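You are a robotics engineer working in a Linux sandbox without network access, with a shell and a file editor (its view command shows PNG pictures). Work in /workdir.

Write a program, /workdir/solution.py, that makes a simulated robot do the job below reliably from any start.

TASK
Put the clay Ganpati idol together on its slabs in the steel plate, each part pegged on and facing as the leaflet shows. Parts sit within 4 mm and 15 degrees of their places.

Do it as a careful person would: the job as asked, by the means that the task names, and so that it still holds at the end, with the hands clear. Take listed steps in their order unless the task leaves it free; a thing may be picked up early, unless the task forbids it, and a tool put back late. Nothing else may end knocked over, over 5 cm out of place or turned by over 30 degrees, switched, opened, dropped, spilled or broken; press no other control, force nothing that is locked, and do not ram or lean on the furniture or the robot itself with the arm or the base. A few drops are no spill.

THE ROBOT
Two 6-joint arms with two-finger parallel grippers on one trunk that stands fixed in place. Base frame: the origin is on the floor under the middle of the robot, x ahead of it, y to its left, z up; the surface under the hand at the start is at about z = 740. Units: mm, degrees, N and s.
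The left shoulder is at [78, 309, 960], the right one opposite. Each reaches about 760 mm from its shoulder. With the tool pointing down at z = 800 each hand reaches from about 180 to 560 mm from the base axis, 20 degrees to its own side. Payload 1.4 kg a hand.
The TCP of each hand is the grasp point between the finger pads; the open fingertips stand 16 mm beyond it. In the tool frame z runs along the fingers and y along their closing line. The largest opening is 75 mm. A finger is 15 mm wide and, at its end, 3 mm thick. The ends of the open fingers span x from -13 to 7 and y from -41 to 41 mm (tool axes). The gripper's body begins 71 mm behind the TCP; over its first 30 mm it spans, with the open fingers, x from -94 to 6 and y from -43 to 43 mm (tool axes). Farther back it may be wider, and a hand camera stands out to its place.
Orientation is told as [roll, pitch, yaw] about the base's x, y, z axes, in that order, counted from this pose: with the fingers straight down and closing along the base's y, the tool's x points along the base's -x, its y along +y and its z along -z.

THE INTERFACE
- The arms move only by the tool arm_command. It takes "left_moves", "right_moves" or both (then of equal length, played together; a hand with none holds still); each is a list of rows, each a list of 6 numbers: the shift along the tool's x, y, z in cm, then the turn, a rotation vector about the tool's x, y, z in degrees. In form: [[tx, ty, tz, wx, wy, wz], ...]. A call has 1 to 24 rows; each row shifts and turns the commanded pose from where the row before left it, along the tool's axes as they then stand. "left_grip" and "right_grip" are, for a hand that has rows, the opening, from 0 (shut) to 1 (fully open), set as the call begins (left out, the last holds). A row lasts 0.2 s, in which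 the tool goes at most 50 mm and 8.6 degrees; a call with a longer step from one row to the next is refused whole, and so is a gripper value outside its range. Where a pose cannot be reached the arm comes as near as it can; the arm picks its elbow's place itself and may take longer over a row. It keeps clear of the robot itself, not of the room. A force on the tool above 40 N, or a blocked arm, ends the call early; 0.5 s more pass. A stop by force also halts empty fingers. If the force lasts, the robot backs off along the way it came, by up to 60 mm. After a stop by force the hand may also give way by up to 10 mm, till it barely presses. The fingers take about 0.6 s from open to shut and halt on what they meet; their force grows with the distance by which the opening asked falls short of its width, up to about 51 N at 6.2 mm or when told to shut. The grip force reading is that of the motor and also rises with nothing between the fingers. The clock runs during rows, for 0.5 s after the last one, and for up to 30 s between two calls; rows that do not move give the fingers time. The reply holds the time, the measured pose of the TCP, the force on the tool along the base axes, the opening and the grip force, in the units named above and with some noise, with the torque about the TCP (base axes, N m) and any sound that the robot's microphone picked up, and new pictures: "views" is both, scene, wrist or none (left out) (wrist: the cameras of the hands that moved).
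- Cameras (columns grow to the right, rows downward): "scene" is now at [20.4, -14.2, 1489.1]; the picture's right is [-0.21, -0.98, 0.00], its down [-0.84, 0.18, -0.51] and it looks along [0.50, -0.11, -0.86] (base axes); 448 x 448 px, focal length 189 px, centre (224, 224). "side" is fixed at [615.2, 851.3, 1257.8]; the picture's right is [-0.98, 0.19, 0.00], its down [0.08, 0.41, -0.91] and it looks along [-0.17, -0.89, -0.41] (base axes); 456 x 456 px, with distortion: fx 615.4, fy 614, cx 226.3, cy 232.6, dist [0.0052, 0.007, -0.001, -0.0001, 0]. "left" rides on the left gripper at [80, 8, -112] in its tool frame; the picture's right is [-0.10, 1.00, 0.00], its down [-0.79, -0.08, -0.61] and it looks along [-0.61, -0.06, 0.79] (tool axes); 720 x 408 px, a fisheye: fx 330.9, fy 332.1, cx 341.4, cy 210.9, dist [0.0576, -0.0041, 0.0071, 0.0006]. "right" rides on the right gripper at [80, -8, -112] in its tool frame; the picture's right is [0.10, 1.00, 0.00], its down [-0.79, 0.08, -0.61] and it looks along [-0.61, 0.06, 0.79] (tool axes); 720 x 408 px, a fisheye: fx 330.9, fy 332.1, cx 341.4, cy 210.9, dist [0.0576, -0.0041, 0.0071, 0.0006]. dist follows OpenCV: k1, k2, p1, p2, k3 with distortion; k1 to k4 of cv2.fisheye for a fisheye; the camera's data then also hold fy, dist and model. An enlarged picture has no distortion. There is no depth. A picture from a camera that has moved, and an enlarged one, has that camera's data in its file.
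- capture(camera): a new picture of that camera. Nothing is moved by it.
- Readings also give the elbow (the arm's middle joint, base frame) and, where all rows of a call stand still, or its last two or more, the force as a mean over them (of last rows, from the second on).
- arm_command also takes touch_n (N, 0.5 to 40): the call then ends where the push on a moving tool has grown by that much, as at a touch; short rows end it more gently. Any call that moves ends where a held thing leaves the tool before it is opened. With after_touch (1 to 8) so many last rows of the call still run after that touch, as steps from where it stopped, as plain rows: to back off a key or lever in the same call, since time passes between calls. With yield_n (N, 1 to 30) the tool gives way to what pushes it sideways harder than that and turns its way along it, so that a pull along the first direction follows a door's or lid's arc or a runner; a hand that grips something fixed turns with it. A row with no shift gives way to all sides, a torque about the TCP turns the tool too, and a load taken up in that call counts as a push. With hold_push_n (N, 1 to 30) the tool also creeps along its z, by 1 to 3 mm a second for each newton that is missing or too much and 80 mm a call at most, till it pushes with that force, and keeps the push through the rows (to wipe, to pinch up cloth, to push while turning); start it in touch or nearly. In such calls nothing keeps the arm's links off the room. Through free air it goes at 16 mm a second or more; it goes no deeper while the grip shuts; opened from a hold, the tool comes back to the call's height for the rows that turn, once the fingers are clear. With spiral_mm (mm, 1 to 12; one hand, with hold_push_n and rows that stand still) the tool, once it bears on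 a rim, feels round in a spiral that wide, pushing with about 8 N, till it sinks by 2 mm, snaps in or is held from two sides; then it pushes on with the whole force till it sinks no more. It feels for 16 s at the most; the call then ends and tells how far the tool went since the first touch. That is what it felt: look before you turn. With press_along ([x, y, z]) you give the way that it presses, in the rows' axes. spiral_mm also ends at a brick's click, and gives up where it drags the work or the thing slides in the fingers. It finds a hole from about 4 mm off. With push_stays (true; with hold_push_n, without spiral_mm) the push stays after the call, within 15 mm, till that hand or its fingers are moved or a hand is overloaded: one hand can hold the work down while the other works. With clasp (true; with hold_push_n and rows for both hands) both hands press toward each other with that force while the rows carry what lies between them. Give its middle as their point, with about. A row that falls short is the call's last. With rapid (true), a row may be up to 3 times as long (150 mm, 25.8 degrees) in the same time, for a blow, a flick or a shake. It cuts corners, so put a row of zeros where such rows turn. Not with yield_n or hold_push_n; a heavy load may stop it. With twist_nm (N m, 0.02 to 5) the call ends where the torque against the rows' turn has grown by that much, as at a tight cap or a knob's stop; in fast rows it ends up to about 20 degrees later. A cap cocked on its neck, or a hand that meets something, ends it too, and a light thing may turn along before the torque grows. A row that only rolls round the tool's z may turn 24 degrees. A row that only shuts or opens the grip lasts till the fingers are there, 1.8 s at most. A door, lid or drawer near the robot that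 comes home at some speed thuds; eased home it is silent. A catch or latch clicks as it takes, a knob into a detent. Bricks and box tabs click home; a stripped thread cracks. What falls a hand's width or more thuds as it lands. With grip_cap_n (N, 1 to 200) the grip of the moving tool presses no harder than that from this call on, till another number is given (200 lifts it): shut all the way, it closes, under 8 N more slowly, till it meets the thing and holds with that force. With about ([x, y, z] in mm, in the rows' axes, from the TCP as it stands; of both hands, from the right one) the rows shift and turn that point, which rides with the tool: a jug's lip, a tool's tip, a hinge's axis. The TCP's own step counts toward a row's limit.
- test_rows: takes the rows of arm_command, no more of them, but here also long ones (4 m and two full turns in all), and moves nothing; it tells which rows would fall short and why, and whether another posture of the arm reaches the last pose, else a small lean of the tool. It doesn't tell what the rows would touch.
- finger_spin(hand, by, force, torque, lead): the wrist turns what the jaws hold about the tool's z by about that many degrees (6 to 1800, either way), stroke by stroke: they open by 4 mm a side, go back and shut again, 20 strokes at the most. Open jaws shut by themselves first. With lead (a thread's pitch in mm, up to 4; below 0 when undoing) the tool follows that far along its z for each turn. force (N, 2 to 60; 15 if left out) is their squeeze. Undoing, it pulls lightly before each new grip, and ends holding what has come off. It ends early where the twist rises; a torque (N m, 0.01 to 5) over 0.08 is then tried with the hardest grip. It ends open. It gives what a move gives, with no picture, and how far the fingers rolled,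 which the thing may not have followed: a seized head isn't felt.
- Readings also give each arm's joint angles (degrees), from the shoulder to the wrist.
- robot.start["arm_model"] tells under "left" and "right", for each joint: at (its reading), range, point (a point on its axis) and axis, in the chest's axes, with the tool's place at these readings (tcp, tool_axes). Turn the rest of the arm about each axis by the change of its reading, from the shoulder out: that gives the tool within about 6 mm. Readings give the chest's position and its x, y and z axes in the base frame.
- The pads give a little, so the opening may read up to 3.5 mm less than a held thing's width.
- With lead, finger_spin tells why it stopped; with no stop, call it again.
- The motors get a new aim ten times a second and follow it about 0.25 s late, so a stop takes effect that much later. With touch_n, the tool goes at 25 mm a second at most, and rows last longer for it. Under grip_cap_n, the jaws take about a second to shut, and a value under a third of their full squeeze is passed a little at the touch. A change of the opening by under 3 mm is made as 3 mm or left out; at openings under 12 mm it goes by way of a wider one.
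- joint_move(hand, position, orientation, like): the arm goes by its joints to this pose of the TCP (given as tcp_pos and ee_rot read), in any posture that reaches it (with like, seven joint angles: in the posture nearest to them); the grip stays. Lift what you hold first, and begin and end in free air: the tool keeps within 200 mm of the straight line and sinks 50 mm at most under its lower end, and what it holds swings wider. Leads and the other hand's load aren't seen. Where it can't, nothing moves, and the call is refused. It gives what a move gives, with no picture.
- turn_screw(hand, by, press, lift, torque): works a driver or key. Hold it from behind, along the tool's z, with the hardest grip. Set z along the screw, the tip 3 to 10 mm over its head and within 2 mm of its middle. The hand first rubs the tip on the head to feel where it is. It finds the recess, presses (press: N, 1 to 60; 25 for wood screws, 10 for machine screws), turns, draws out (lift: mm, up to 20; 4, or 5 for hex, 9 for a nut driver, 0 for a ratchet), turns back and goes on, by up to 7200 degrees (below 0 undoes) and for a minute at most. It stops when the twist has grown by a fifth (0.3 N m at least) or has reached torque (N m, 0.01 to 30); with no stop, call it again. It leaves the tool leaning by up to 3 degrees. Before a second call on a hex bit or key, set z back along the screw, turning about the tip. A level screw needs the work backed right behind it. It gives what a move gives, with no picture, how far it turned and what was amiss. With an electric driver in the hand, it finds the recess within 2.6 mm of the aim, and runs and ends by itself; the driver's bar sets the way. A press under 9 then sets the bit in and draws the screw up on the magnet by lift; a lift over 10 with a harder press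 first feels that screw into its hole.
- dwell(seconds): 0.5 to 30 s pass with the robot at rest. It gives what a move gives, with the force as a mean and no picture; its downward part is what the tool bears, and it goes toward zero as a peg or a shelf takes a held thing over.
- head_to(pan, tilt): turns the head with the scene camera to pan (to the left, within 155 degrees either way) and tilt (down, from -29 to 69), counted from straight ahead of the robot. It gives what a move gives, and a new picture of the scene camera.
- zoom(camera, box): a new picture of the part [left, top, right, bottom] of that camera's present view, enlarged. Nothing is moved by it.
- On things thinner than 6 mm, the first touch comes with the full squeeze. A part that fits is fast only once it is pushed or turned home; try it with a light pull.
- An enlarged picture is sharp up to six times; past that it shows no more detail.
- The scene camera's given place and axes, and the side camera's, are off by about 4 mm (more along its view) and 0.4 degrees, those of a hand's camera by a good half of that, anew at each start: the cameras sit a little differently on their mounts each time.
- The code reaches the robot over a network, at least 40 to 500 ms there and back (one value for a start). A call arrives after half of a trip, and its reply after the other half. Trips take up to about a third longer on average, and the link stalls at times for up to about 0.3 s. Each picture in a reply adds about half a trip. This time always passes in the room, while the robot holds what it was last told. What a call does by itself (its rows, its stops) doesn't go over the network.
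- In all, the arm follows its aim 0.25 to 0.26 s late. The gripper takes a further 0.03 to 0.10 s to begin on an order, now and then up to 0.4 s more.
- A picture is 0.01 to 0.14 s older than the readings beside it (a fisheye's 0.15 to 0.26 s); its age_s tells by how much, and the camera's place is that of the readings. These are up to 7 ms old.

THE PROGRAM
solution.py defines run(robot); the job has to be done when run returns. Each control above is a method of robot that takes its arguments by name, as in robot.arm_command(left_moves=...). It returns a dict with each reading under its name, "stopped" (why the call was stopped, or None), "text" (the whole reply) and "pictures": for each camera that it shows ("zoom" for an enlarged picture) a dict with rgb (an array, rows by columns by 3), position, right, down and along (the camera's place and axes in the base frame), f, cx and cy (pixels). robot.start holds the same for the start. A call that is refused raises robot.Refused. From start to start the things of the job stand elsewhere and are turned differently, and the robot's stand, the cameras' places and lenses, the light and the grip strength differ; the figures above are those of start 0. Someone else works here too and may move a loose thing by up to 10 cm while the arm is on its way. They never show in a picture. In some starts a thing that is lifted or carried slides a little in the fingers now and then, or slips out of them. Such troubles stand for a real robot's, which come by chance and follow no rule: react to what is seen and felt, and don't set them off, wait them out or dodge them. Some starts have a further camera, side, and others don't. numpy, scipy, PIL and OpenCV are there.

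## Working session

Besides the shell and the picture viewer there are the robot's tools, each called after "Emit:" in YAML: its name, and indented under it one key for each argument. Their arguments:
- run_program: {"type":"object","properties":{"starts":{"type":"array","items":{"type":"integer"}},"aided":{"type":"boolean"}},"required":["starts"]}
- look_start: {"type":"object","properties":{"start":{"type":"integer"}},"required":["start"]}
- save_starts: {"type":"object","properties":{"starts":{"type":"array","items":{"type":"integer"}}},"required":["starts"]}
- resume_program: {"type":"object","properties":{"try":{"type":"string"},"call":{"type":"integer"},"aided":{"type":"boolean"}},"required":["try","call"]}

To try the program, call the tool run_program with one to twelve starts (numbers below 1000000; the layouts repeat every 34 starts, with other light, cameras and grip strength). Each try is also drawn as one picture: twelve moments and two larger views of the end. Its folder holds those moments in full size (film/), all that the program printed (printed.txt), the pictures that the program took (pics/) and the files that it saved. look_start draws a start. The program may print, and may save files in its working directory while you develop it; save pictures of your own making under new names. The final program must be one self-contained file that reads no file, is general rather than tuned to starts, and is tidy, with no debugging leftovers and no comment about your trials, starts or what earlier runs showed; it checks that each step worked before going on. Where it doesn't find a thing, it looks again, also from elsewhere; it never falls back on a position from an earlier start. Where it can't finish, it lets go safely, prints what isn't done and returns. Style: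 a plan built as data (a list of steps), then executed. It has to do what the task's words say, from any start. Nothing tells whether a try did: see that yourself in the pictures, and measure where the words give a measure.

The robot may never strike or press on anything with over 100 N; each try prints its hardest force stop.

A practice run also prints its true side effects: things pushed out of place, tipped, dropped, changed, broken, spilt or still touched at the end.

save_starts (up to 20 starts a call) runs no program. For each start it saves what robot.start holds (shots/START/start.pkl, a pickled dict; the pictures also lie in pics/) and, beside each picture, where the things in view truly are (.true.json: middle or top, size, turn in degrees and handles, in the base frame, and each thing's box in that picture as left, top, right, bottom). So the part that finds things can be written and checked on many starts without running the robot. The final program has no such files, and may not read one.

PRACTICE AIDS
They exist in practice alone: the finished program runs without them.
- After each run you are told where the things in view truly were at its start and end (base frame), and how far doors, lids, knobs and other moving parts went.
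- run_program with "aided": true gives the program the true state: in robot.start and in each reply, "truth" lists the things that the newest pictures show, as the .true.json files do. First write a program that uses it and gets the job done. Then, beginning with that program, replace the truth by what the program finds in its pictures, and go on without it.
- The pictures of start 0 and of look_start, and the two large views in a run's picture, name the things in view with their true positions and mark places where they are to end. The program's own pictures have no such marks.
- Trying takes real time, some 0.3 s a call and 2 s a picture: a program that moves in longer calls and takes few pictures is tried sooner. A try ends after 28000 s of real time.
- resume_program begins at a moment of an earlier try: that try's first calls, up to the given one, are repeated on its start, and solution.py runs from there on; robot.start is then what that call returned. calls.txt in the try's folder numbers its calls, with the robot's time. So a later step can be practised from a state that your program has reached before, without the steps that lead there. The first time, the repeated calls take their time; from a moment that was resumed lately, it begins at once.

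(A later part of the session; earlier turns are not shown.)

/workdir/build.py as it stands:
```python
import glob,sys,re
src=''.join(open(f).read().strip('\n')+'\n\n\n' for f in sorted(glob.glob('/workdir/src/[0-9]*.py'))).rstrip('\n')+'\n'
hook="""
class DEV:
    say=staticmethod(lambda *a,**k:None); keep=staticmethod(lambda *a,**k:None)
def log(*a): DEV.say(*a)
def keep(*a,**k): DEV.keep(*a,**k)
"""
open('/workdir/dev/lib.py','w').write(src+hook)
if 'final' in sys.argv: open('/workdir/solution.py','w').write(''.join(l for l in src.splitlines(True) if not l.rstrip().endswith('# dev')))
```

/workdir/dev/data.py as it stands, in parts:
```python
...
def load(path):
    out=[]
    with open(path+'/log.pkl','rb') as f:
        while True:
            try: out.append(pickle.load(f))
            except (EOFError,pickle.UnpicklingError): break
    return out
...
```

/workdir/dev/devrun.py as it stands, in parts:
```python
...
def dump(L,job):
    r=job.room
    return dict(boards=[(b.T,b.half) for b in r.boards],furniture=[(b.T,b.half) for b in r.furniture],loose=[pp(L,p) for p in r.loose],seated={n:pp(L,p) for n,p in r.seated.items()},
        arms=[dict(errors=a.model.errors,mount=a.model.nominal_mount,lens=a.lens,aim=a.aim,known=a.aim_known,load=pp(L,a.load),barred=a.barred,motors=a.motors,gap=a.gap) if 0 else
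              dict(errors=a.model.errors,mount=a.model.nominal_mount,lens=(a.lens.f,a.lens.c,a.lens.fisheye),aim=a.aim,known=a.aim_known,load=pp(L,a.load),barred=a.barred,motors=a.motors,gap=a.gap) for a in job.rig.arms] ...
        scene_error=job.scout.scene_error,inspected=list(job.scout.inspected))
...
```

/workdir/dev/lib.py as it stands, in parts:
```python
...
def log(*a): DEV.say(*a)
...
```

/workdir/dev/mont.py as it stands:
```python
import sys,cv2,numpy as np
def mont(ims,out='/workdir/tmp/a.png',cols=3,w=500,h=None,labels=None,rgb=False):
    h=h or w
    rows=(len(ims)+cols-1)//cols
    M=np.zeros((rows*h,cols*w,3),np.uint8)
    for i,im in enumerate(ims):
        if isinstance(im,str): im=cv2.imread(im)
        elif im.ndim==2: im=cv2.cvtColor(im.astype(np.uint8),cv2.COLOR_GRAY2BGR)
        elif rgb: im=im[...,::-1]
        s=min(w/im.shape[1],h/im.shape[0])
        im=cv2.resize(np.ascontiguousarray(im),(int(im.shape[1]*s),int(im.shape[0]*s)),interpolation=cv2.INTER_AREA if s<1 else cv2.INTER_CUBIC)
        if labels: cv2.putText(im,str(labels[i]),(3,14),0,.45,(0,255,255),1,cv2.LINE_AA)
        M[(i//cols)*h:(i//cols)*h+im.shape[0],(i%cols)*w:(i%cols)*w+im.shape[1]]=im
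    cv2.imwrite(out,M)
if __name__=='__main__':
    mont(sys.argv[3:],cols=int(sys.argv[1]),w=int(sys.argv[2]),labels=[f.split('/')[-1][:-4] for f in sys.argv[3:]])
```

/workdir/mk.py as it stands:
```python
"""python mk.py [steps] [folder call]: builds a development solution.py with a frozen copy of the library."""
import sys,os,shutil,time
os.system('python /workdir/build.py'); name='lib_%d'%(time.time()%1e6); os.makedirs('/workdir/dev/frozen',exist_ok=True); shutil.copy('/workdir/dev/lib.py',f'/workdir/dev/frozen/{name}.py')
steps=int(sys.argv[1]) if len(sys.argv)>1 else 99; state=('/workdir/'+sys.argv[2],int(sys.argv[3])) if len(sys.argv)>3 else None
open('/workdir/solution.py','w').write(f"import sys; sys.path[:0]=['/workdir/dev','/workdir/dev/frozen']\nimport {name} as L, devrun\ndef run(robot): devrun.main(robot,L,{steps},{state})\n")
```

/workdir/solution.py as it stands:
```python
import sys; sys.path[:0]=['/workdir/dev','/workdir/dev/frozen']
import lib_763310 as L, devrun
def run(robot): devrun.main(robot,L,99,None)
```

Emit:
run_program:
  starts: [0,4,5,6,9,13]

```text
start 0: the program ran to its end; ended at 8239 s after 5563 calls; force stops 0; side effects: none; picture: runs/017_start0/film.png
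truly, at the start (base frame, mm): idol base middle [475.0, -196.0, 760.0], turned -89.0 degrees; belly ball middle [478.0, 40.0, 780.0], turned -90.0 degrees; chest piece middle [479.0, -447.0, 773.0], turned -78.0 degrees; right leg middle [274.0, 16.0, 759.0], turned 156.0 degrees; blessing arm middle [333.0, 289.0, 764.0], turned 82.0 degrees; bolster middle [485.0, 199.0, 763.0], turned -9.0 degrees; ear middle [435.0, 265.0, 745.0], turned 167.0 degrees; left leg middle [372.0, -429.0, 769.0], turned 33.0 degrees; open-handed arm middle [353.0, -543.0, 776.0], turned -90.0 degrees; bolster middle [438.0, -559.0, 763.0], turned -23.0 degrees; ear middle [533.0, -400.0, 773.0], turned 99.0 degrees; elephant head middle [685.0, 66.0, 767.0], turned -27.0 degrees; trunk middle [516.0, 125.0, 768.0], turned -61.0 degrees; crown middle [679.0, -526.0, 762.0], turned -91.0 degrees; little modak middle [372.0, -610.0, 763.0], turned 117.0 degrees; little mouse middle [303.0, 221.0, 761.0], turned -162.0 degrees
truly, at the end (base frame, mm): idol base middle [475.0, -196.0, 760.0], turned -89.0 degrees; belly ball middle [487.0, -196.0, 795.0], turned -90.0 degrees; chest piece middle [549.0, -792.0, 773.0], turned 30.0 degrees; right leg middle [462.0, -159.0, 784.0], turned -90.0 degrees; blessing arm middle [333.0, 289.0, 764.0], turned 82.0 degrees; bolster middle [519.0, -139.0, 778.0], turned 91.0 degrees; ear middle [435.0, 265.0, 745.0], turned 167.0 degrees; left leg middle [464.0, -234.0, 784.0], turned -89.0 degrees; open-handed arm middle [680.0, -883.0, 776.0], turned 18.0 degrees; bolster middle [521.0, -252.0, 778.0], turned 89.0 degrees; ear middle [472.0, -737.0, 756.0], turned -133.0 degrees; elephant head middle [685.0, 66.0, 767.0], turned -27.0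 degrees; trunk middle [516.0, 125.0, 768.0], turned -61.0 degrees; crown middle [687.0, -525.0, 762.0], turned -81.0 degrees; little mouse middle [405.0, -234.0, 764.0], turned -89.0 degrees; halo middle [619.0, -654.0, 831.0], turned 18.0 degrees
left bolster: it has slid in the fingers
left bolster: it has slid in the fingers
mouse: it does not sit as it should
mouse: it is nowhere to be seen
mouse: it is nowhere to be seen
mouse: it is nowhere to be seen
mouse: there is no way to take it
mouse: there is no way to take it
mouse: there is no way to take it
mouse: there is no way to take it
mouse: there is no way to take it
mouse: there is no way to take it
mouse: there is no way to take it
mouse: there is no way to take it
mouse: there is no way to take it
mouse: there is no way to take it
mouse: there is no way to take it
mouse: it is nowhere to be seen
mouse: it is nowhere to be seen
mouse: it is nowhere to be seen
mouse: it is nowhere to be seen
the mouse could not be seated

start 4: the program ran to its end; ended at 15530 s after 10545 calls; force stops 0; side effects: none; picture: runs/017_start4/film.png
truly, at the start (base frame, mm): idol base middle [414.0, -251.0, 760.0], turned -89.0 degrees; belly ball middle [428.0, -10.0, 780.0], turned -90.0 degrees; chest piece middle [409.0, -481.0, 773.0], turned 77.0 degrees; right leg middle [242.0, -27.0, 768.0], turned -76.0 degrees; blessing arm middle [256.0, 93.0, 776.0], turned -114.0 degrees; bolster middle [357.0, 231.0, 751.0], turned 63.0 degrees; ear middle [418.0, 160.0, 773.0], turned 179.0 degrees; left leg middle [323.0, -491.0, 769.0], turned -96.0 degrees; open-handed arm middle [317.0, -585.0, 776.0], turned -90.0 degrees; bolster middle [405.0, -634.0, 763.0], turned -86.0 degrees; ear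 middle [474.0, -599.0, 773.0], turned -36.0 degrees; elephant head middle [515.0, -34.0, 778.0], turned 75.0 degrees; trunk middle [589.0, 123.0, 756.0], turned -169.0 degrees; crown middle [540.0, -465.0, 774.0], turned -90.0 degrees; little modak middle [343.0, -640.0, 763.0], turned -176.0 degrees; little mouse middle [448.0, 101.0, 761.0], turned -62.0 degrees
truly, at the end (base frame, mm): idol base middle [414.0, -251.0, 760.0], turned -89.0 degrees; belly ball middle [425.0, -251.0, 795.0], turned -89.0 degrees; chest piece middle [410.0, -481.0, 773.0], turned 77.0 degrees; right leg middle [402.0, -214.0, 784.0], turned -90.0 degrees; blessing arm middle [256.0, 93.0, 776.0], turned -114.0 degrees; bolster middle [458.0, -194.0, 778.0], turned 91.0 degrees; ear middle [418.0, 160.0, 773.0], turned 179.0 degrees; left leg middle [325.0, -491.0, 769.0], turned -96.0 degrees; open-handed arm middle [319.0, -585.0, 776.0], turned -90.0 degrees; bolster middle [460.0, -307.0, 778.0], turned -89.0 degrees; ear middle [476.0, -599.0, 773.0], turned -36.0 degrees; elephant head middle [515.0, -34.0, 778.0], turned 75.0 degrees; trunk middle [589.0, 123.0, 756.0], turned -169.0 degrees; crown middle [541.0, -465.0, 774.0], turned -90.0 degrees; little modak middle [345.0, -640.0, 763.0], turned -176.0 degrees; little mouse middle [448.0, 101.0, 761.0], turned -62.0 degrees
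right leg: the right arm was stopped: out of reach
right leg: it is nowhere to be seen
right leg: it is nowhere to be seen
right leg: it is nowhere to be seen
right leg: it is nowhere to be seen
right leg: it is nowhere to be seen
right leg: it is nowhere to be seen
right leg: the right arm was stopped on its way: out of reach
right leg: it is nowhere to be seen
right leg: it is nowhere to be seen
right leg: it is nowhere to be seen
right leg: it is nowhere to be seen
right leg: it is nowhere to be seen
right leg: it is nowhere to be seen
right leg: it is nowhere to be seen
right leg: it is nowhere to be seen
right leg: it is nowhere to be seen
right leg: it is nowhere to be seen
right leg: the right arm was stopped on its way: out of reach
the right leg could not be seated

start 5: the program ran to its end; ended at 2890 s after 2043 calls; force stops 0; side effects: none; picture: runs/017_start5/film.png
truly, at the start (base frame, mm): idol base middle [427.0, -147.0, 760.0], turned -88.0 degrees; belly ball middle [428.0, 90.0, 780.0], turned -90.0 degrees; chest piece middle [459.0, -457.0, 773.0], turned 90.0 degrees; right leg middle [298.0, 97.0, 769.0], turned 148.0 degrees; blessing arm middle [347.0, 341.0, 764.0], turned -73.0 degrees; bolster middle [479.0, 305.0, 757.0], turned 96.0 degrees; ear middle [223.0, 214.0, 750.0], turned -137.0 degrees; left leg middle [281.0, -399.0, 769.0], turned -21.0 degrees; open-handed arm middle [302.0, -481.0, 776.0], turned -90.0 degrees; bolster middle [302.0, -529.0, 763.0], turned -21.0 degrees; ear middle [351.0, -538.0, 773.0], turned -95.0 degrees; elephant head middle [559.0, 152.0, 778.0], turned -78.0 degrees; trunk middle [551.0, 252.0, 763.0], turned 74.0 degrees; crown middle [523.0, -360.0, 774.0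], turned -90.0 degrees; little modak middle [252.0, -516.0, 763.0], turned -99.0 degrees; little mouse middle [375.0, 195.0, 761.0], turned -158.0 degrees
truly, at the end (base frame, mm): idol base middle [427.0, -147.0, 760.0], turned -88.0 degrees; belly ball middle [439.0, -147.0, 795.0], turned -88.0 degrees; chest piece middle [439.0, -147.0, 831.0], turned -87.0 degrees; right leg middle [415.0, -109.0, 784.0], turned -85.0 degrees; blessing arm middle [417.0, -94.0, 814.0], turned -89.0 degrees; bolster middle [471.0, -90.0, 778.0], turned -88.0 degrees; ear middle [444.0, -193.0, 861.0], turned -86.0 degrees; left leg middle [417.0, -186.0, 784.0], turned -89.0 degrees; open-handed arm middle [412.0, -201.0, 814.0], turned -89.0 degrees; bolster middle [475.0, -202.0, 778.0], turned 91.0 degrees; ear middle [438.0, -100.0, 861.0], turned 95.0 degrees; elephant head middle [437.0, -147.0, 866.0], turned -86.0 degrees; trunk middle [414.0, -158.0, 835.0], turned -86.0 degrees; crown middle [439.0, -147.0, 901.0], turned -126.0 degrees; little modak middle [382.0, -200.0, 810.0], turned -154.0 degrees; little mouse middle [358.0, -186.0, 764.0], turned -87.0 degrees
left ear: it is not where it was seen
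left ear: it is not where it was seen
left ear: it has slid in the fingers
halo: the right arm finds no way
halo: the right arm finds no way
halo: the right arm finds no way
halo: the right arm finds no way
halo: the right arm finds no way
halo: the right arm finds no way
halo: the right arm finds no way
halo: the right arm finds no way
halo: the right arm finds no way
halo: the right arm finds no way
halo: the right arm finds no way
halo: the right arm finds no way
halo: the right arm finds no way
halo: the right arm finds no way
halo: the right arm finds no way
halo: the right arm finds no way
halo: the right arm finds no way
halo: the right arm finds no way
halo: the right arm finds no way
halo: the right arm finds no way
the halo could not be seated

start 6: the program ran to its end; ended at 3290 s after 2116 calls; force stops 0; side effects: none; picture: runs/017_start6/film.png
truly, at the start (base frame, mm): idol base middle [433.0, -140.0, 760.0], turned -90.0 degrees; belly ball middle [428.0, 90.0, 780.0], turned -90.0 degrees; chest piece middle [421.0, -356.0, 773.0], turned -29.0 degrees; right leg middle [237.0, 76.0, 766.0], turned -113.0 degrees; blessing arm middle [334.0, 200.0, 776.0], turned -23.0 degrees; bolster middle [301.0, 315.0, 751.0], turned 178.0 degrees; ear middle [429.0, 341.0, 745.0], turned -65.0 degrees; left leg middle [312.0, -348.0, 769.0], turned -64.0 degrees; open-handed arm middle [301.0, -483.0, 776.0], turned -87.0 degrees; bolster middle [391.0, -527.0, 763.0], turned -83.0 degrees; ear middle [418.0, -469.0, 773.0], turned 152.0 degrees; elephant head middle [544.0, 154.0, 778.0], turned 117.0 degrees; trunk middle [614.0, 92.0, 756.0], turned -18.0 degrees; crown middle [517.0, -352.0, 774.0], turned -87.0 degrees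; little modak middle [262.0, -522.0, 763.0], turned -105.0 degrees; little mouse middle [245.0, 351.0, 749.0], turned -66.0 degrees
truly, at the end (base frame, mm): idol base middle [433.0, -140.0, 760.0], turned -90.0 degrees; belly ball middle [444.0, -140.0, 795.0], turned -91.0 degrees; chest piece middle [444.0, -140.0, 831.0], turned -88.0 degrees; right leg middle [421.0, -102.0, 784.0], turned -89.0 degrees; blessing arm middle [425.0, -87.0, 814.0], turned -90.0 degrees; bolster middle [478.0, -84.0, 778.0], turned 89.0 degrees; ear middle [433.0, 327.0, 745.0], turned -112.0 degrees; left leg middle [421.0, -178.0, 784.0], turned -90.0 degrees; open-handed arm middle [416.0, -193.0, 814.0], turned -90.0 degrees; bolster middle [478.0, -196.0, 778.0], turned 90.0 degrees; ear middle [445.0, -93.0, 860.0], turned 91.0 degrees; elephant head middle [443.0, -140.0, 866.0], turned -89.0 degrees; trunk middle [419.0, -149.0, 835.0], turned -91.0 degrees; crown middle [517.0, -352.0, 774.0], turned -87.0 degrees; little modak middle [262.0, -522.0, 763.0], turned -105.0 degrees; little mouse middle [363.0, -176.0, 764.0], turned -91.0 degrees
right leg: the right arm finds no way
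mouse: it does not lie in the fingers as it did
right ear: the right arm was stopped: out of reach
right ear: it does not lie in the fingers as it did
right ear: it does not lie in the fingers as it did
right ear: it does not lie in the fingers as it did
right ear: it does not lie in the fingers as it did
right ear: it does not lie in the fingers as it did
right ear: it does not lie in the fingers as it did
right ear: it does not sit as it should
right ear: it is not where it was seen
right ear: it is not where it was seen
right ear: there is no way to take it
right ear: there is no way to take it
right ear: the fingers did not close on it as they should
right ear: there is no way to take it
right ear: there is no way to take it
right ear: there is no way to take it
right ear: there is no way to take it
right ear: there is no way to take it
right ear: there is no way to take it
the right ear could not be seated

start 9: the program ran to its end; ended at 14153 s after 10453 calls; force stops 0; side effects: none; picture: runs/017_start9/film.png
truly, at the start (base frame, mm): idol base middle [433.0, -140.0, 760.0], turned -90.0 degrees; belly ball middle [428.0, 90.0, 780.0], turned -90.0 degrees; chest piece middle [412.0, -381.0, 773.0], turned 6.0 degrees; right leg middle [290.0, 125.0, 769.0], turned -77.0 degrees; blessing arm middle [284.0, 232.0, 776.0], turned -67.0 degrees; bolster middle [400.0, 332.0, 751.0], turned 57.0 degrees; ear middle [268.0, 366.0, 745.0], turned 46.0 degrees; left leg middle [311.0, -376.0, 769.0], turned -95.0 degrees; open-handed arm middle [307.0, -471.0, 776.0], turned -89.0 degrees; bolster middle [406.0, -486.0, 763.0], turned -5.0 degrees; ear middle [483.0, -519.0, 773.0], turned -109.0 degrees; elephant head middle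 [539.0, 141.0, 778.0], turned 104.0 degrees; trunk middle [631.0, 272.0, 756.0], turned 132.0 degrees; crown middle [527.0, -346.0, 774.0], turned -89.0 degrees; little modak middle [331.0, -556.0, 763.0], turned 106.0 degrees; little mouse middle [411.0, 270.0, 761.0], turned 57.0 degrees
truly, at the end (base frame, mm): idol base middle [700.0, 143.0, 760.0], turned -58.0 degrees; belly ball middle [711.0, 150.0, 795.0], turned -59.0 degrees; chest piece middle [711.0, 150.0, 831.0], turned -61.0 degrees; right leg middle [671.0, 170.0, 784.0], turned -56.0 degrees; blessing arm middle [666.0, 185.0, 814.0], turned -61.0 degrees; bolster middle [768.0, 119.0, 778.0], turned -58.0 degrees; ear middle [259.0, 418.0, 745.0], turned 32.0 degrees; left leg middle [711.0, 105.0, 784.0], turned -59.0 degrees; open-handed arm middle [714.0, 89.0, 814.0], turned -58.0 degrees; bolster middle [709.0, 214.0, 778.0], turned 121.0 degrees; ear middle [512.0, -534.0, 757.0], turned -165.0 degrees; elephant head middle [631.0, 114.0, 773.0], turned -37.0 degrees; trunk middle [686.0, 147.0, 790.0], turned -75.0 degrees; crown middle [696.0, -561.0, 774.0], turned -166.0 degrees; little modak middle [449.0, -414.0, 763.0], turned 28.0 degrees; little mouse middle [661.0, 75.0, 764.0], turned -57.0 degrees
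head: it does not lie in the fingers as it did
head: it does not lie in the fingers as it did
trunk: it does not sit as it should
trunk: it does not go onto its peg
trunk: the right arm was stopped: stopped in row 3 (right hand): the held thing left the tool; the commanded pose is now the measured one
trunk: it does not sit as it should
trunk: it is nowhere to be seen
trunk: it is nowhere to be seen
trunk: it is nowhere to be seen
trunk: it is nowhere to be seen
trunk: it is nowhere to be seen
trunk: it is nowhere to be seen
trunk: it is nowhere to be seen
trunk: it is nowhere to be seen
trunk: it is nowhere to be seen
trunk: it is nowhere to be seen
trunk: it is nowhere to be seen
trunk: it is nowhere to be seen
trunk: it is nowhere to be seen
trunk: it is nowhere to be seen
the trunk could not be seated

start 13: the program ran to its end; ended at 3162 s after 2440 calls; force stops 0; side effects: idol halo is still touched; picture: runs/017_start13/film.png
truly, at the start (base frame, mm): idol base middle [422.0, -149.0, 760.0], turned -91.0 degrees; belly ball middle [428.0, 90.0, 780.0], turned -90.0 degrees; chest piece middle [428.0, -385.0, 773.0], turned -78.0 degrees; right leg middle [268.0, 84.0, 769.0], turned 159.0 degrees; blessing arm middle [406.0, 272.0, 776.0], turned 175.0 degrees; bolster middle [369.0, 349.0, 751.0], turned 153.0 degrees; ear middle [280.0, 248.0, 773.0], turned -142.0 degrees; left leg middle [300.0, -369.0, 769.0], turned 6.0 degrees; open-handed arm middle [302.0, -481.0, 776.0], turned -90.0 degrees; bolster middle [396.0, -491.0, 763.0], turned -119.0 degrees; ear middle [453.0, -520.0, 773.0], turned -90.0 degrees; elephant head middle [505.0, 60.0, 778.0], turned -3.0 degrees; trunk middle [517.0, 169.0, 771.0],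 turned -41.0 degrees; crown middle [523.0, -360.0, 774.0], turned -90.0 degrees; little modak middle [383.0, -548.0, 763.0], turned -11.0 degrees; little mouse middle [283.0, 361.0, 749.0], turned -58.0 degrees
truly, at the end (base frame, mm): idol base middle [422.0, -149.0, 760.0], turned -91.0 degrees; belly ball middle [434.0, -150.0, 795.0], turned -92.0 degrees; chest piece middle [433.0, -150.0, 831.0], turned -91.0 degrees; right leg middle [411.0, -111.0, 784.0], turned -90.0 degrees; blessing arm middle [414.0, -96.0, 814.0], turned -90.0 degrees; bolster middle [466.0, -206.0, 778.0], turned -91.0 degrees; ear middle [435.0, -197.0, 860.0], turned -89.0 degrees; left leg middle [410.0, -187.0, 784.0], turned -91.0 degrees; open-handed arm middle [404.0, -202.0, 814.0], turned -91.0 degrees; bolster middle [468.0, -94.0, 778.0], turned 89.0 degrees; ear middle [436.0, -102.0, 860.0], turned 89.0 degrees; elephant head middle [432.0, -150.0, 866.0], turned -91.0 degrees; trunk middle [409.0, -158.0, 835.0], turned -90.0 degrees; crown middle [434.0, -150.0, 901.0], turned -129.0 degrees; little modak middle [375.0, -200.0, 810.0], turned -55.0 degrees; little mouse middle [352.0, -185.0, 764.0], turned -90.0 degrees
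halo: the right arm finds no way
halo: the right arm finds no way
halo: the right arm finds no way
halo: the right arm finds no way
halo: the right arm finds no way
halo: the right arm finds no way
halo: the right arm finds no way
halo: the right arm finds no way
halo: the right arm finds no way
halo: it does not lie in the fingers as it did
halo: it does not lie in the fingers as it did
halo: it has slid in the fingers
halo: it does not lie in the fingers as it did
halo: it does not lie in the fingers as it did
halo: it does not lie in the fingers as it did
halo: it does not lie in the fingers as it did
halo: it does not lie in the fingers as it did
halo: it does not go onto its peg
halo: it does not lie in the fingers as it did
halo: it does not lie in the fingers as it did
the halo could not be seated
```

```bash
cd /workdir; ls runs/017_start0 | head; du -sh runs/017*; grep -n "STATE\|TROUBLE\|STOPPED" runs/017_start9/say.txt | cut -c1-170 | head -40
```

```text
calls.txt
film
film.png
log.pkl
pics
printed.txt
say.txt
solution.py
662M	runs/017_start0
245M	runs/017_start13
1.3G	runs/017_start4
205M	runs/017_start5
206M	runs/017_start6
1.3G	runs/017_start9
4:153 t236 STATE right bolster cpu 27
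25:237 t354 STATE left bolster cpu 36
39:300 t448 STATE left bolster cpu 41
58:393 t581 STATE belly cpu 46
78:495 t731 STATE right leg cpu 55
98:592 t866 STATE left leg cpu 64
118:679 t988 STATE mouse cpu 73
138:769 t1116 STATE chest cpu 80
157:863 t1250 STATE blessing arm cpu 87
178:972 t1419 STATE open-handed arm cpu 101
198:1052 t1534 STATE head cpu 110
211:1116 t1637 STATE head cpu 121
226:1192 t1751 TROUBLE head it does not lie in the fingers as it did
227:1194 t1752 STATE head cpu 130
234:1223 t1793 TROUBLE head it does not lie in the fingers as it did
235:1225 t1794 STATE head cpu 132
249:1310 t1916 STATE trunk cpu 138
266:1398 t2058 STATE trunk cpu 151
290:1512 t2222 TROUBLE trunk it does not sit as it should
291:1514 t2227 STATE trunk cpu 161
333:1663 t2444 TROUBLE trunk it does not go onto its peg
334:1665 t2446 STATE trunk cpu 181
339:1684 t2472 STOPPED stopped in row 3 (right hand): the held thing left the tool; the commanded pose is now the measured one
340:1684 t2472 TROUBLE trunk the right arm was stopped: stopped in row 3 (right hand): the held thing left the tool; the commanded pose is now the measured one
341:1688 t2476 STATE trunk cpu 183
361:1812 t2667 STATE trunk cpu 207
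380:1916 t2812 TROUBLE trunk it does not sit as it should
381:1918 t2818 STATE trunk cpu 217
412:2533 t3681 TROUBLE trunk it is nowhere to be seen
413:2535 t3684 STATE trunk cpu 339
440:3171 t4534 TROUBLE trunk it is nowhere to be seen
441:3173 t4536 STATE trunk cpu 436
463:3801 t5374 TROUBLE trunk it is nowhere to be seen
464:3803 t5377 STATE trunk cpu 531
478:4389 t6153 TROUBLE trunk it is nowhere to be seen
479:4391 t6156 STATE trunk cpu 599
496:4985 t6932 TROUBLE trunk it is nowhere to be seen
497:4987 t6936 STATE trunk cpu 667
516:5593 t7732 TROUBLE trunk it is nowhere to be seen
517:5595 t7735 STATE trunk cpu 742
```

View /workdir/runs/017_start13/film.png

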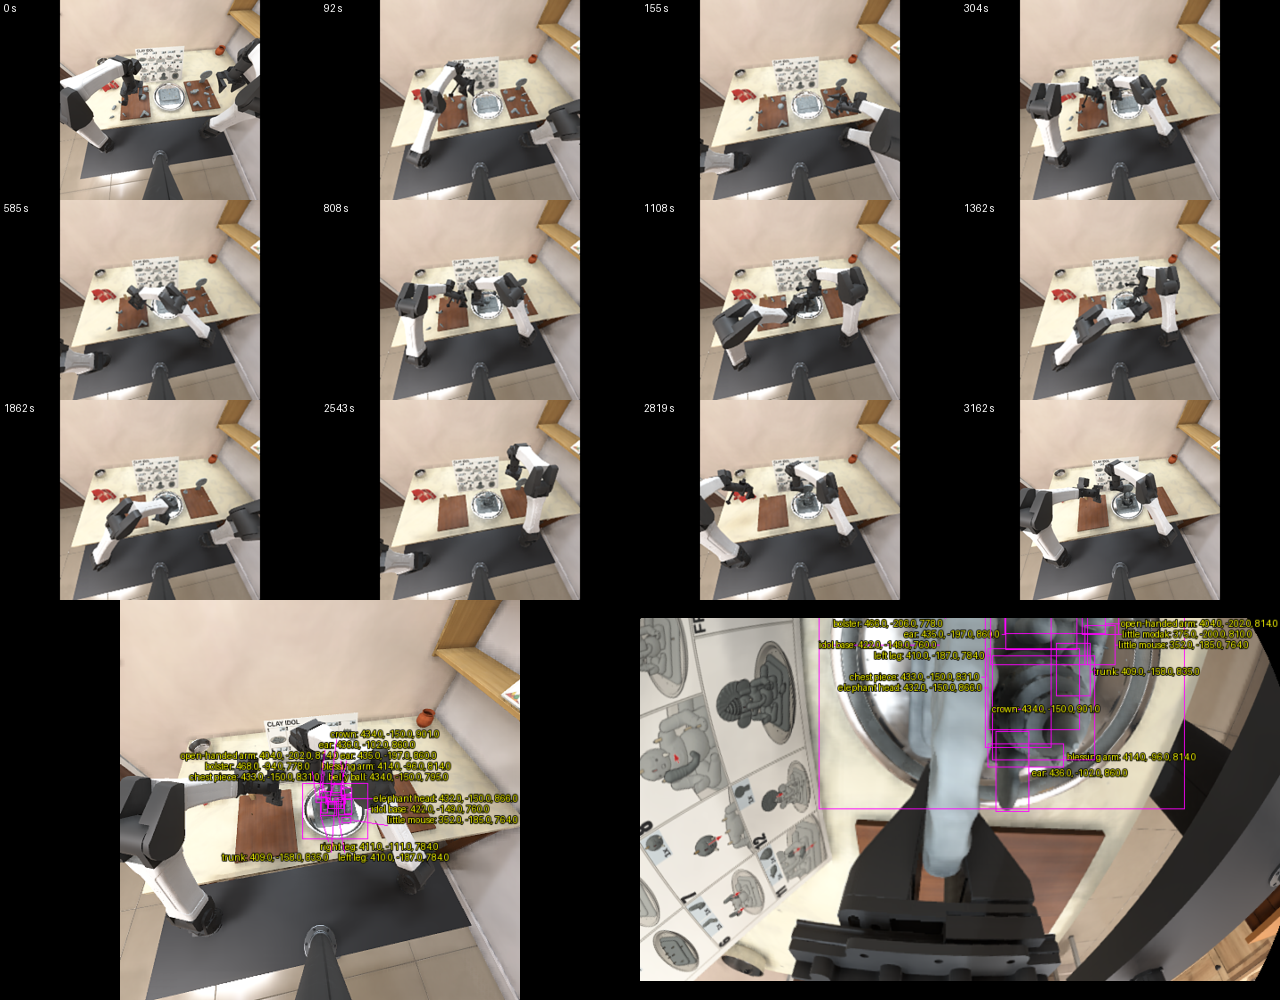

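```bash
cd /workdir && sed -i 's/np.float64(\([-0-9.inf]*\))/\1/g' runs/017_start*/say.txt; sed -n '198,412p' runs/017_start9/say.txt | cut -c1-190 | grep -v "^[0-9]* t[0-9]* seen"
```

```text
1052 t1534 STATE head cpu 110
1064 t1550 direct []
1064 t1550 detours left 64 [(34.7, 'rest'), (5.3, 'rest'), (4.1, 'rest'), (13.8, 'pass')]
1064 t1550 detours right 20 [(36.1, 'rest'), (6.7, 'rest'), (5.7, 'rest'), (21.1, 'pass')]
1064 t1550 PICK head left 45 24
1071 t1567 sighted 0.95 [ 0.1 -0.9 -0.9] [ 0.   0.  -0.2]
1079 t1577 sighted 0.87 [ 0.1 -0.4 -0.4] [-0.2  0.  -0.1]
1087 t1590 gripped 45.2 44.7 16.5 [-0.2  0.7 -2.5]
1094 t1600 load 7 0.78 [-0.6 -1.3  0.3] [ 1.3  0.5 -0.1] 44.7
1094 t1600 onward [(34.0, 'rest'), (4.7, 'rest'), (3.4, 'rest')]
1100 t1608 load 1 0.91 [-1.6 -1.   0.3] [-0.8  0.2  0.3] 44.7
1110 t1627 put down -1.75
1116 t1637 STATE head cpu 121
1125 t1648 direct [(5.5, 'left'), (1.0, 'right')]
1125 t1648 PICK head right 46 12
1137 t1673 sighted 0.89 [1.6 1.7 3.1] [ 0.2 -0.1  0.5]
1142 t1679 sighted 0.95 [0.4 0.1 0.5] [-0.  -0.1  0.1]
1147 t1686 sighted 0.95 [0.1 0.  0.3] [ 0.1  0.  -0. ]
1155 t1699 gripped 46.0 44.9 15.5 [-0.1  1.6 -0.3]
1161 t1707 load 1 0.91 [ 0.1 -0.3  0.3] [-0.6 -0.4  0. ] 44.9
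1161 t1707 onward [(0.2, 'seat')]
1168 t1716 load 7 0.56 [-0.1 -0.5  0.2] [-0.6 -0.1 -4.8] 44.9
1177 t1728 fitted idol [ 0.   0.3  0.1  1.6  0.9 -0. ] cam [-2.1  0.3  0.5] ('load', array([ 0.4,  0.9,  0.2, -0.4,  0.3,  0.2]))
1177 t1728 shares 0.21 0.4 [36.8  3.4  5. ]
1186 t1740 fitted idol [ 0.1  0.1 -0.   0.1  0.1 -0. ] cam [-1.1 -0.3  0.3] ('load', array([ 0. , -0.5, -0.8, -0. ,  0.1,  0.3]))
1186 t1740 shares 0.38 0.51 [20.3  0.5  1. ]
1192 t1751 TROUBLE head it does not lie in the fingers as it did
1194 t1752 STATE head cpu 130
1194 t1752 onward [(0.2, 'seat')]
1202 t1762 load 7 0.46 [-0.2 -0.3 -0.5] [-0.5  2.8 -2. ] 44.9
1210 t1773 fitted idol [-0.  -0.1  0.  -0.1  0.3 -0.1] cam [-0.8 -0.5  0.1] ('load', array([ 0.1, -2.1,  1.1,  0.2,  0.3,  0.7]))
1210 t1773 shares 0.24 0.43 [36.9  1.6  1.4]
1217 t1783 fitted idol [-0.   0.1  0.  -0.2 -0.2  0.1] cam [-1.1 -0.6  0.2] ('load', array([ 0.5, -1. ,  0.4, -0.2, -0. , -0.1]))
1217 t1783 shares 0.35 0.56 [18.8  0.5  1. ]
1223 t1793 TROUBLE head it does not lie in the fingers as it did
1225 t1794 STATE head cpu 132
1225 t1794 onward [(0.2, 'seat')]
1234 t1806 load 7 0.48 [ 0.2 -0.5 -0.3] [-1.   1.3 -0.7] 44.9
1243 t1818 fitted idol [-0.  -0.1 -0.1  0.2 -0.8 -0.4] cam [-1.7 -0.   0.6] ('load', array([ 1. , -1.1,  0.5, -0. ,  0.5, -0.2]))
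1243 t1818 shares 0.42 0.47 [36.3  1.6  0.5]
1251 t1828 fitted idol [-0.1  0.  -0.   0.1  0.1  0.3] cam [-1.2 -0.3  0.8] ('load', array([-0.2, -0.2,  0.4, -0.1, -0.1,  0.2]))
1251 t1828 shares 0.45 0.53 [19.5  1.3  0.6]
1268 t1855 lowered -0.16
1271 t1856 fitted idol [-0.   0.   0.2 -0.2  0.6  0.3] cam [-0.9 -0.3  0.7] ('load', array([ 0.2, -0.3, -0.1, -0.2, -0.1,  0.2]))
1271 t1856 shares 0.38 0.55 [-0.3  0.3  0.4]
1282 t1872 fitted idol [ 0.   0.  -0.2 -0.3  0.3 -0.1] cam [-1.4 -0.   0.8] ('head', array([ 0.1, -0.1, -1.3, -0.2, -0.2, -0.2]))
1282 t1872 shares 0.45 0.46 [2.1 1.6]
1310 t1916 fitted idol [ 0.1 -0.1  0.2  0.2 -0.8 -0.7] cam [ 1.5  0.1 -0.3] [ 0.9 -1.6 -1. ] [ 0.3 -1.7 -0.5] ('head', array([-0.2,  0.7, -4.7, -0.1,  0.3,  0.1]))
1310 t1916 reviewed 0.7 [1.7 6.2]
1310 t1916 STATE trunk cpu 138
1323 t1937 direct []
1323 t1937 detours left 2 [(43.0, 'rest'), (23.0, 'pass')]
1323 t1937 detours right 0 []
1323 t1937 PICK trunk left 19 36
1328 t1954 sighted 0.96 [ 0.7  2.5 -0.4] [-0.1 -0.2  0.4]
1334 t1962 sighted 0.79 [ 0.4 -0.4 -1.1] [-0.1  0.1 -0.1]
1342 t1976 gripped 19.3 18.9 16.4 [ 0.8 -0.1  1.7]
1350 t1986 load 7 0.75 [-1.  -0.9 -1.6] [2.4 1.5 1.3] 18.9
1350 t1986 onward [(32.7, 'rest'), (12.3, 'pass')]
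1364 t2006 load 7 0.67 [-0.8 -0.2  0.4] [-0.3 -0.5 -0.6] 18.9
1370 t2014 sighted 0.54 [ 0.   2.4 -2.2] [ 0.2  0.3 -1.1]
1375 t2025 sighted 0.91 [-0.5 -0.1  1.7] [0.1 0.5 0.1]
1382 t2034 sighted 0.83 [-0.7  0.2 -0.5] [ 0.1  0.2 -0.1]
1390 t2047 gripped 8.6 8.0 34.0 [-0.3 -0.2 -0.4]
1398 t2058 load 7 0.62 [-0.2 -0.3  1.1] [1.3 0.1 0.7] 8.0
1398 t2058 STATE trunk cpu 151
1398 t2058 onward [(2.8, 'seat')]
1402 t2064 load 7 0.67 [-0.6 -0.4  0.1] [-0.5 -0.8 -0. ] 8.0
1410 t2072 fitted idol [ 0.2  0.  -0.1 -0.1  0.2  0.4] cam [ 0.5  0.2 -0. ] ('load', array([ 0. ,  0.4, -0.3,  0.1,  0.8,  0.7]))
1410 t2072 shares 0.68 0.47 [40.1  1.1  1. ]
1420 t2084 fitted idol [-0.  -0.   0.  -0.1 -0.2  0.1] cam [ 0.4  0.3 -0. ] ('load', array([ 0.5,  0.1, -0.6, -0.5,  0. , -0.2]))
1420 t2084 shares 0.63 0.6 [19.9  0.8  1.1]
1428 t2100 lowered 13.81
1431 t2101 fitted idol [ 0.   0.1 -0.1  0.3  0.3  0.1] cam [ 0.8  0.7 -0.1] ('load', array([ 0.6,  0.1, -0.1,  0.3,  0.1, -0.2]))
1431 t2101 shares 0.63 0.63 [14.7  3.4  0.9]
1436 t2107 fitted idol [-0.   0.  -0.2 -0.3 -0.2  0.1] cam [0.5 0.6 0.1] ('load', array([-0. , -0.3, -0.2, -0. , -0. ,  0. ]))
1436 t2107 shares 0.7 0.62 [21.7  1.2  1. ]
1447 t2128 lowered 10.57
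1450 t2130 fitted idol [-0.   0.5  0.2  0.7  0.3  0.1] cam [-0.7  0.6 -0.9] ('load', array([ 0.2,  0.3, -0.5,  0.6, -0.2, -0.5]))
1450 t2130 shares 0.63 0.62 [13.9  5.   1.2]
1457 t2140 fitted idol [ 0.1 -0.4 -0.1 -0.8  0.1 -0.4] cam [-0.   0.9 -1. ] ('load', array([ 0.1, -0.5, -0.1, -0.6,  0.3,  0.8]))
1457 t2140 shares 0.73 0.65 [21.2  2.8  1.5]
1470 t2164 lowered -0.54
1473 t2165 fitted idol [-0.1  0.  -0.1  0.7 -0.3  0. ] cam [ 0.3  0.5 -0.4] ('load', array([-0.1, -0.1, -0.1,  0.3, -0.3,  0. ]))
1473 t2165 shares 0.55 0.69 [-0.6  0.3  0.9]
1483 t2179 fitted idol [ 0.  -0.1  0.1 -0.  -0.5 -0.1] cam [ 0.6  0.  -0.3] ('trunk', array([-0.8, -2.8,  0.1, -0.3,  0.3, -0.5]))
1483 t2179 shares 0.44 0.71 [2.3 2.6]
1512 t2222 fitted idol [-0.3 -0.   0.3  0.6  1.2  0.4] cam [-0.1 -0.1  0.1] [ 1.3 -0.5  0.1] [ 0.6 -0.6  0.6] ('trunk', array([ 1. , -1.2, -0.4,  0. , -0.2,  0.3]))
1512 t2222 reviewed 0.49 [2.5 3.3]
1512 t2222 TROUBLE trunk it does not sit as it should
1514 t2227 STATE trunk cpu 161
1522 t2236 direct [(8.0, 'left'), (6.9, 'right')]
1522 t2236 PICK trunk right 9 24
1527 t2252 sighted 0.75 [-0.  -0.5 -0.3] [0.2 0.1 0.4]
1533 t2260 sighted 0.69 [-0.3  0.6  0. ] [ 0.1  0.1 -0.1]
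1539 t2270 gripped 8.7 8.4 37.5 [-0.9 -0.2 -2.9]
1546 t2280 load 7 0.45 [ 0.6  0.3 -1.1] [ 2.9  3.  -0.8] 8.4
1546 t2280 onward [(0.3, 'seat')]
1552 t2285 load 7 0.47 [-2.1  4.5  1.3] [3.9 0.3 4.7] 8.2
1561 t2297 fitted idol [ 0.1  0.2 -0.  -1.1 -0.1  0.2] cam [-0.2  0.9 -0.1] ('load', array([ 0.5, -0.4,  0.4,  0.4,  0.2,  0.8]))
1561 t2297 shares 0.56 0.04 [34.   4.5  6.9]
1574 t2314 fitted idol [-0.  -0.1 -0.1  0.7 -1.3  0.3] cam [ 0.4 -0.3  0.1] ('load', array([-3.4,  0.4, -4.3,  0.4,  0.1, -0.1]))
1574 t2314 shares 0.6 0.11 [25.7  1.7  6.1]
1577 t2325 lowered 23.25
1580 t2326 fitted idol [-0.1  0.1  0.2 -0.4  1.1  0.1] cam [-0.5 -0.  -0. ] ('load', array([-1.9, -0. , -2.3, -0. ,  0.1, -0.2]))
1580 t2326 shares 0.59 0.01 [28.4  8.   2.3]
1590 t2340 fitted idol [-0.   0.1 -0.1  0.9 -0.4  0.1] cam [-0.2 -0.3  0. ] ('load', array([ 0.5,  0.4, -1.3,  0.2,  0.3,  0.1]))
1590 t2340 shares 0.55 0.04 [21.1  3.2  2.3]
1592 t2346 lowered 23.18
1595 t2347 fitted idol [ 0.  -0.4  0.  -1.1 -0.3 -0.5] cam [-0.4  0.5 -0.2] ('load', array([-0.3, -0.1, -0.2, -0.1,  0. ,  0.5]))
1595 t2347 shares 0.56 0.03 [22.6  8.5  2.6]
1604 t2358 fitted idol [ 0.   0.1 -0.1  0.1  0.3  0.1] cam [-0.3  0.5  0. ] ('load', array([ 0.7,  0.1, -1. ,  0.1,  0.3, -0.1]))
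1604 t2358 shares 0.53 0.04 [22.8  3.8  1.7]
1607 t2367 lowered 22.69
1610 t2368 fitted idol [-0.   0.  -0.1  0.2 -0.4 -0.2] cam [-0.3 -0.2 -0.1] ('load', array([ 0.2, -0.2, -0.3,  0.2,  0.3, -0.1]))
1610 t2368 shares 0.56 0.02 [22.7  5.6  3.1]
1622 t2382 fitted idol [0.  0.1 0.  0.2 0.6 0.5] cam [-0.3  0.   0.3] ('load', array([ 0.2, -0.6,  0. ,  0.1, -0. , -0.3]))
1622 t2382 shares 0.59 0.04 [22.1  4.8  1.7]
1624 t2388 lowered 23.41
1627 t2389 fitted idol [-0.  -0.   0.1 -0.6  0.6 -0.1] cam [-0.8  0.7  0.2] ('load', array([-0.3, -0.3,  0.3, -0.1, -0.2, -0.1]))
1627 t2389 shares 0.56 0.02 [22.7  7.9  2.4]
1636 t2401 fitted idol [-0.  -0.  -0.2  0.5 -0.8  0.1] cam [-0.4 -0.1  0.4] ('load', array([-1.2, -1.8, -0.9,  0.7, -0.3, -0.4]))
1636 t2401 shares 0.58 0.03 [24.1  3.9  2.7]
1640 t2412 lowered 20.76
1643 t2413 fitted idol [ 0.   0.1  0.1 -0.3  0.2 -0.1] cam [-1.  -0.4  0.4] ('load', array([-1.3, -0.3, -2.9,  0.3, -0. , -0.2]))
1643 t2413 shares 0.52 0.03 [23.7  8.1  4.1]
1652 t2425 fitted idol [ 0.1 -0.   0.   0.2  0.2  0.1] cam [-0.7 -0.3  0.5] ('load', array([-1.3, -0.1, -1.4,  0.1,  0.2,  0. ]))
1652 t2425 shares 0.52 0.04 [23.5  3.7  1.8]
1654 t2432 lowered 24.2
1657 t2433 fitted idol [ 0.   0.1 -0.  -0.4  0.4  0.2] cam [-1.2  0.1  0.7] ('load', array([-0.7, -0.4, -1.2,  0.1,  0.3, -0.1]))
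1657 t2433 shares 0.51 0.01 [24.7  6.8  1.6]
1663 t2444 TROUBLE trunk it does not go onto its peg
1665 t2446 STATE trunk cpu 181
1665 t2446 onward [(0.6, 'seat')]
1673 t2456 load 7 0.58 [-1.2  0.5  1. ] [ 0.1 -0.8  0.9] 7.6
1682 t2468 fitted idol [ 0.  -0.1 -0.1 -0.1 -0.2 -0.2] cam [-0.4  1.   0.8] ('load', array([-0.8,  0.2, -0.2,  1.5, -0.3, -0.3]))
1682 t2468 shares 0.78 0.04 [40.8  5.5  2.5]
1684 t2472 STOPPED stopped in row 3 (right hand): the held thing left the tool; the commanded pose is now the measured one
1684 t2472 TROUBLE trunk the right arm was stopped: stopped in row 3 (right hand): the held thing left the tool; the commanded pose is now the measured one
1688 t2476 STATE trunk cpu 183
1729 t2535 direct []
1729 t2535 detours left 36 [(38.9, 'rest'), (23.7, 'rest'), (17.4, 'pass')]
1729 t2535 detours right 50 [(38.9, 'rest'), (25.1, 'rest'), (18.3, 'pass')]
1729 t2535 PICK trunk left 16 22
1738 t2559 sighted 0.98 [-0.4 -0.6  0.2] [ 0.  -0.2  0.1]
1746 t2570 sighted 0.93 [1.7 0.  0.5] [ 0.  -0.1  0. ]
1753 t2579 sighted 0.92 [ 0.4  0.4 -0.1] [ 0.  -0.1  0.1]
1760 t2593 gripped 16.0 15.3 16.6 [3.5 0.4 0.3]
1767 t2602 load 7 0.8 [ 0.6 -1.1 -1. ] [-2.1  1.5  0.5] 15.1
1767 t2602 onward [(36.9, 'rest'), (21.1, 'rest'), (16.0, 'pass')]
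1776 t2616 load 1 0.93 [1.  2.1 1.3] [-2.4  0.3 -0.5] 15.1
1784 t2626 sighted 0.91 [ 1.7 -0.1  3.6] [ 0.4  2.2 -0.3]
1791 t2636 sighted 0.91 [ 0.5 -2.3  1.8] [ 0.1  0.3 -0.5]
1796 t2643 sighted 0.84 [ 0.4 -0.4 -0.1] [ 0.   0.  -0.1]
1803 t2655 gripped 18.6 18.5 17.1 [1.7 0.1 0.5]
1812 t2667 load 1 1.0 [-0.6 -0.5  0.5] [-0.1  0.  -0.2] 18.5
1812 t2667 STATE trunk cpu 207
1812 t2667 onward [(1.4, 'seat')]
1820 t2676 load 7 0.18 [1.  0.6 0.1] [-0.7  2.2 -0.3] 18.5
1828 t2684 fitted idol [ 0.3  0.1  0.3  1.8 -1.4  0. ] cam [ 0.6 -0.3  1.5] ('load', array([-0.3, -0.1,  0. ,  0.5,  0.4,  0.2]))
1828 t2684 shares 0.5 0.13 [46.   3.5  0.9]
1835 t2692 fitted idol [-0.1 -0.1 -0.1  0.2 -0.3  0.5] cam [ 0.8 -1.1  1.5] ('load', array([-0.5, -0.4, -0.6, -0. ,  0. ,  0.1]))
1835 t2692 shares 0.51 0.12 [23.4  1.2  0.3]
1847 t2713 lowered -0.73
1850 t2714 fitted idol [-0.2  0.  -0.2  0.1 -0.2  0.1] cam [ 0.6 -1.6  1.1] ('load', array([ 0. ,  0.6,  0.3, -0.2, -0. ,  0.2]))
1850 t2714 shares 0.39 0.15 [-0.6  2.6  1. ]
1861 t2731 fitted idol [ 0.1  0.   0.2 -0.4  1.6 -0.1] cam [0.2 0.1 1.2] ('load', array([-0. , -0.1, -0.3,  0.2,  0. , -0. ]))
1861 t2731 shares 0.51 0.11 [22.4  0.4  0.8]
1875 t2756 lowered -2.01
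1878 t2757 fitted idol [-0.1 -0.  -0.3  0.2 -1.1  0.2] cam [ 0.3 -1.2  1.2] ('load', array([-0.2,  0.2,  0.4, -0.4, -0. ,  0.3]))
1878 t2757 shares 0.37 0.13 [-1.4  1.4  1.3]
1889 t2771 fitted idol [-0.2 -0.1 -0.1  0.   0.7 -0.7] cam [ 0.3 -0.8  0.1] ('trunk', array([ 0. ,  0.2, -2.2, -1. ,  0.4, -1.9]))
1889 t2771 shares 0.11 0.11 [ 9.1 14. ]
1916 t2812 fitted idol [-0.3 -0.1  0.4  0.4  0.7  0.3] cam [ 0.3 -1.9  0.3] [ 1.8 -0.6  0.1] [ 1.8 -1.1  0.6] ('trunk', array([ 3.6, -3.5, -3.2,  0.6, -0.4,  1.5]))
1916 t2812 reviewed 0.13 [ 9.5 17.4]
1916 t2812 TROUBLE trunk it does not sit as it should
1918 t2818 STATE trunk cpu 217
2533 t3681 TROUBLE trunk it is nowhere to be seen
```

```bash
cd /workdir && cat dev/data.py; cat > dev/cut.py <<'E'
"""python dev/cut.py run lastcall: keeps only the head of a long log (log.pkl), so that it loads fast."""
import sys,pickle,os
for d,n in zip(sys.argv[1::2],map(int,sys.argv[2::2])):
    d='/workdir/runs/'+d; os.rename(d+'/log.pkl',d+'/log_full.pkl')
    with open(d+'/log_full.pkl','rb') as f, open(d+'/log.pkl','wb') as o:
        while True:
            try: e=pickle.load(f)
            except EOFError: break
            if e['_n']>n: break
            pickle.dump(e,o)
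E
ls -la runs/017_start*/log.pkl; python dev/show.py 017_start9 1168 1177 1186 1282 1310 1483 1512
```

```text
import sys,pickle,time; sys.path.insert(0,'/workdir/dev')
from lib import *
from mont import mont
np.set_printoptions(precision=1,suppress=True,linewidth=200)
STARTS=[0,1,3,4,5,6,7,10,14,15,17,19]
KIND={1:'belly',2:'chest',3:'rleg',4:'bless',5:'bolster',6:'ear',7:'lleg',8:'open',9:'bolster',10:'ear',11:'head',12:'trunk',13:'crown',14:'modak',15:'mouse',16:'halo'}
def mkview(d,img=True): return View(cv2.imdecode(d['png'],1) if img else None,d['T'],d['f'],d['c'])
def start_data(s):
    D=pickle.load(open(f'/workdir/tmp/views_{s}.pkl','rb')); t=D['truth']; o=t[8]
    c=np.array(o['centre'])+rot(Z,o['yaw']+90)@[236,-13,0]
    D['truth']=t+[dict(name='halo',centre=[c[0],c[1],831],yaw=o['yaw'],tilt=0)]
    return D
def upright(v,c,half,size=300,up=Z):
    c=np.asarray(c,float); z=unit(c-v.eye); R=frame(z,np.cross(z,up))
    f=size/2/half*norm(c-v.eye); K=np.array([[f,0,size/2-.5],[0,f,size/2-.5],[0,0,1]]); K0=np.array([[v.f[0],0,v.c[0]-.5],[0,v.f[1],v.c[1]-.5],[0,0,1]])
    im=cv2.warpPerspective(cv2.GaussianBlur(v.rgb,(0,0),max(.3,v.f[0]/f*.4)),K@R.T@v.T[:3,:3]@np.linalg.inv(K0),(size,size))
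    return View(im,pose(R,v.eye),f,(size/2,size/2))
def load(path):
    out=[]
    with open(path+'/log.pkl','rb') as f:
        while True:
            try: out.append(pickle.load(f))
            except (EOFError,pickle.UnpicklingError): break
    return out
def vw(e,k=None):
    p=e['pictures'][k or next(iter(e['pictures']))]; return View.of({**p,'rgb':cv2.imdecode(p['rgb'],1)})
-rw-r--r-- 1 agent agent 34821152 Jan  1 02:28 runs/017_start0/log.pkl
-rw-r--r-- 1 agent agent 23804113 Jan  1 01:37 runs/017_start13/log.pkl
-rw-r--r-- 1 agent agent 61970752 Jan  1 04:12 runs/017_start4/log.pkl
-rw-r--r-- 1 agent agent 17922693 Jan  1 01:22 runs/017_start5/log.pkl
-rw-r--r-- 1 agent agent 19343746 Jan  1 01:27 runs/017_start6/log.pkl
-rw-r--r-- 1 agent agent 49229854 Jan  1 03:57 runs/017_start9/log.pkl
```

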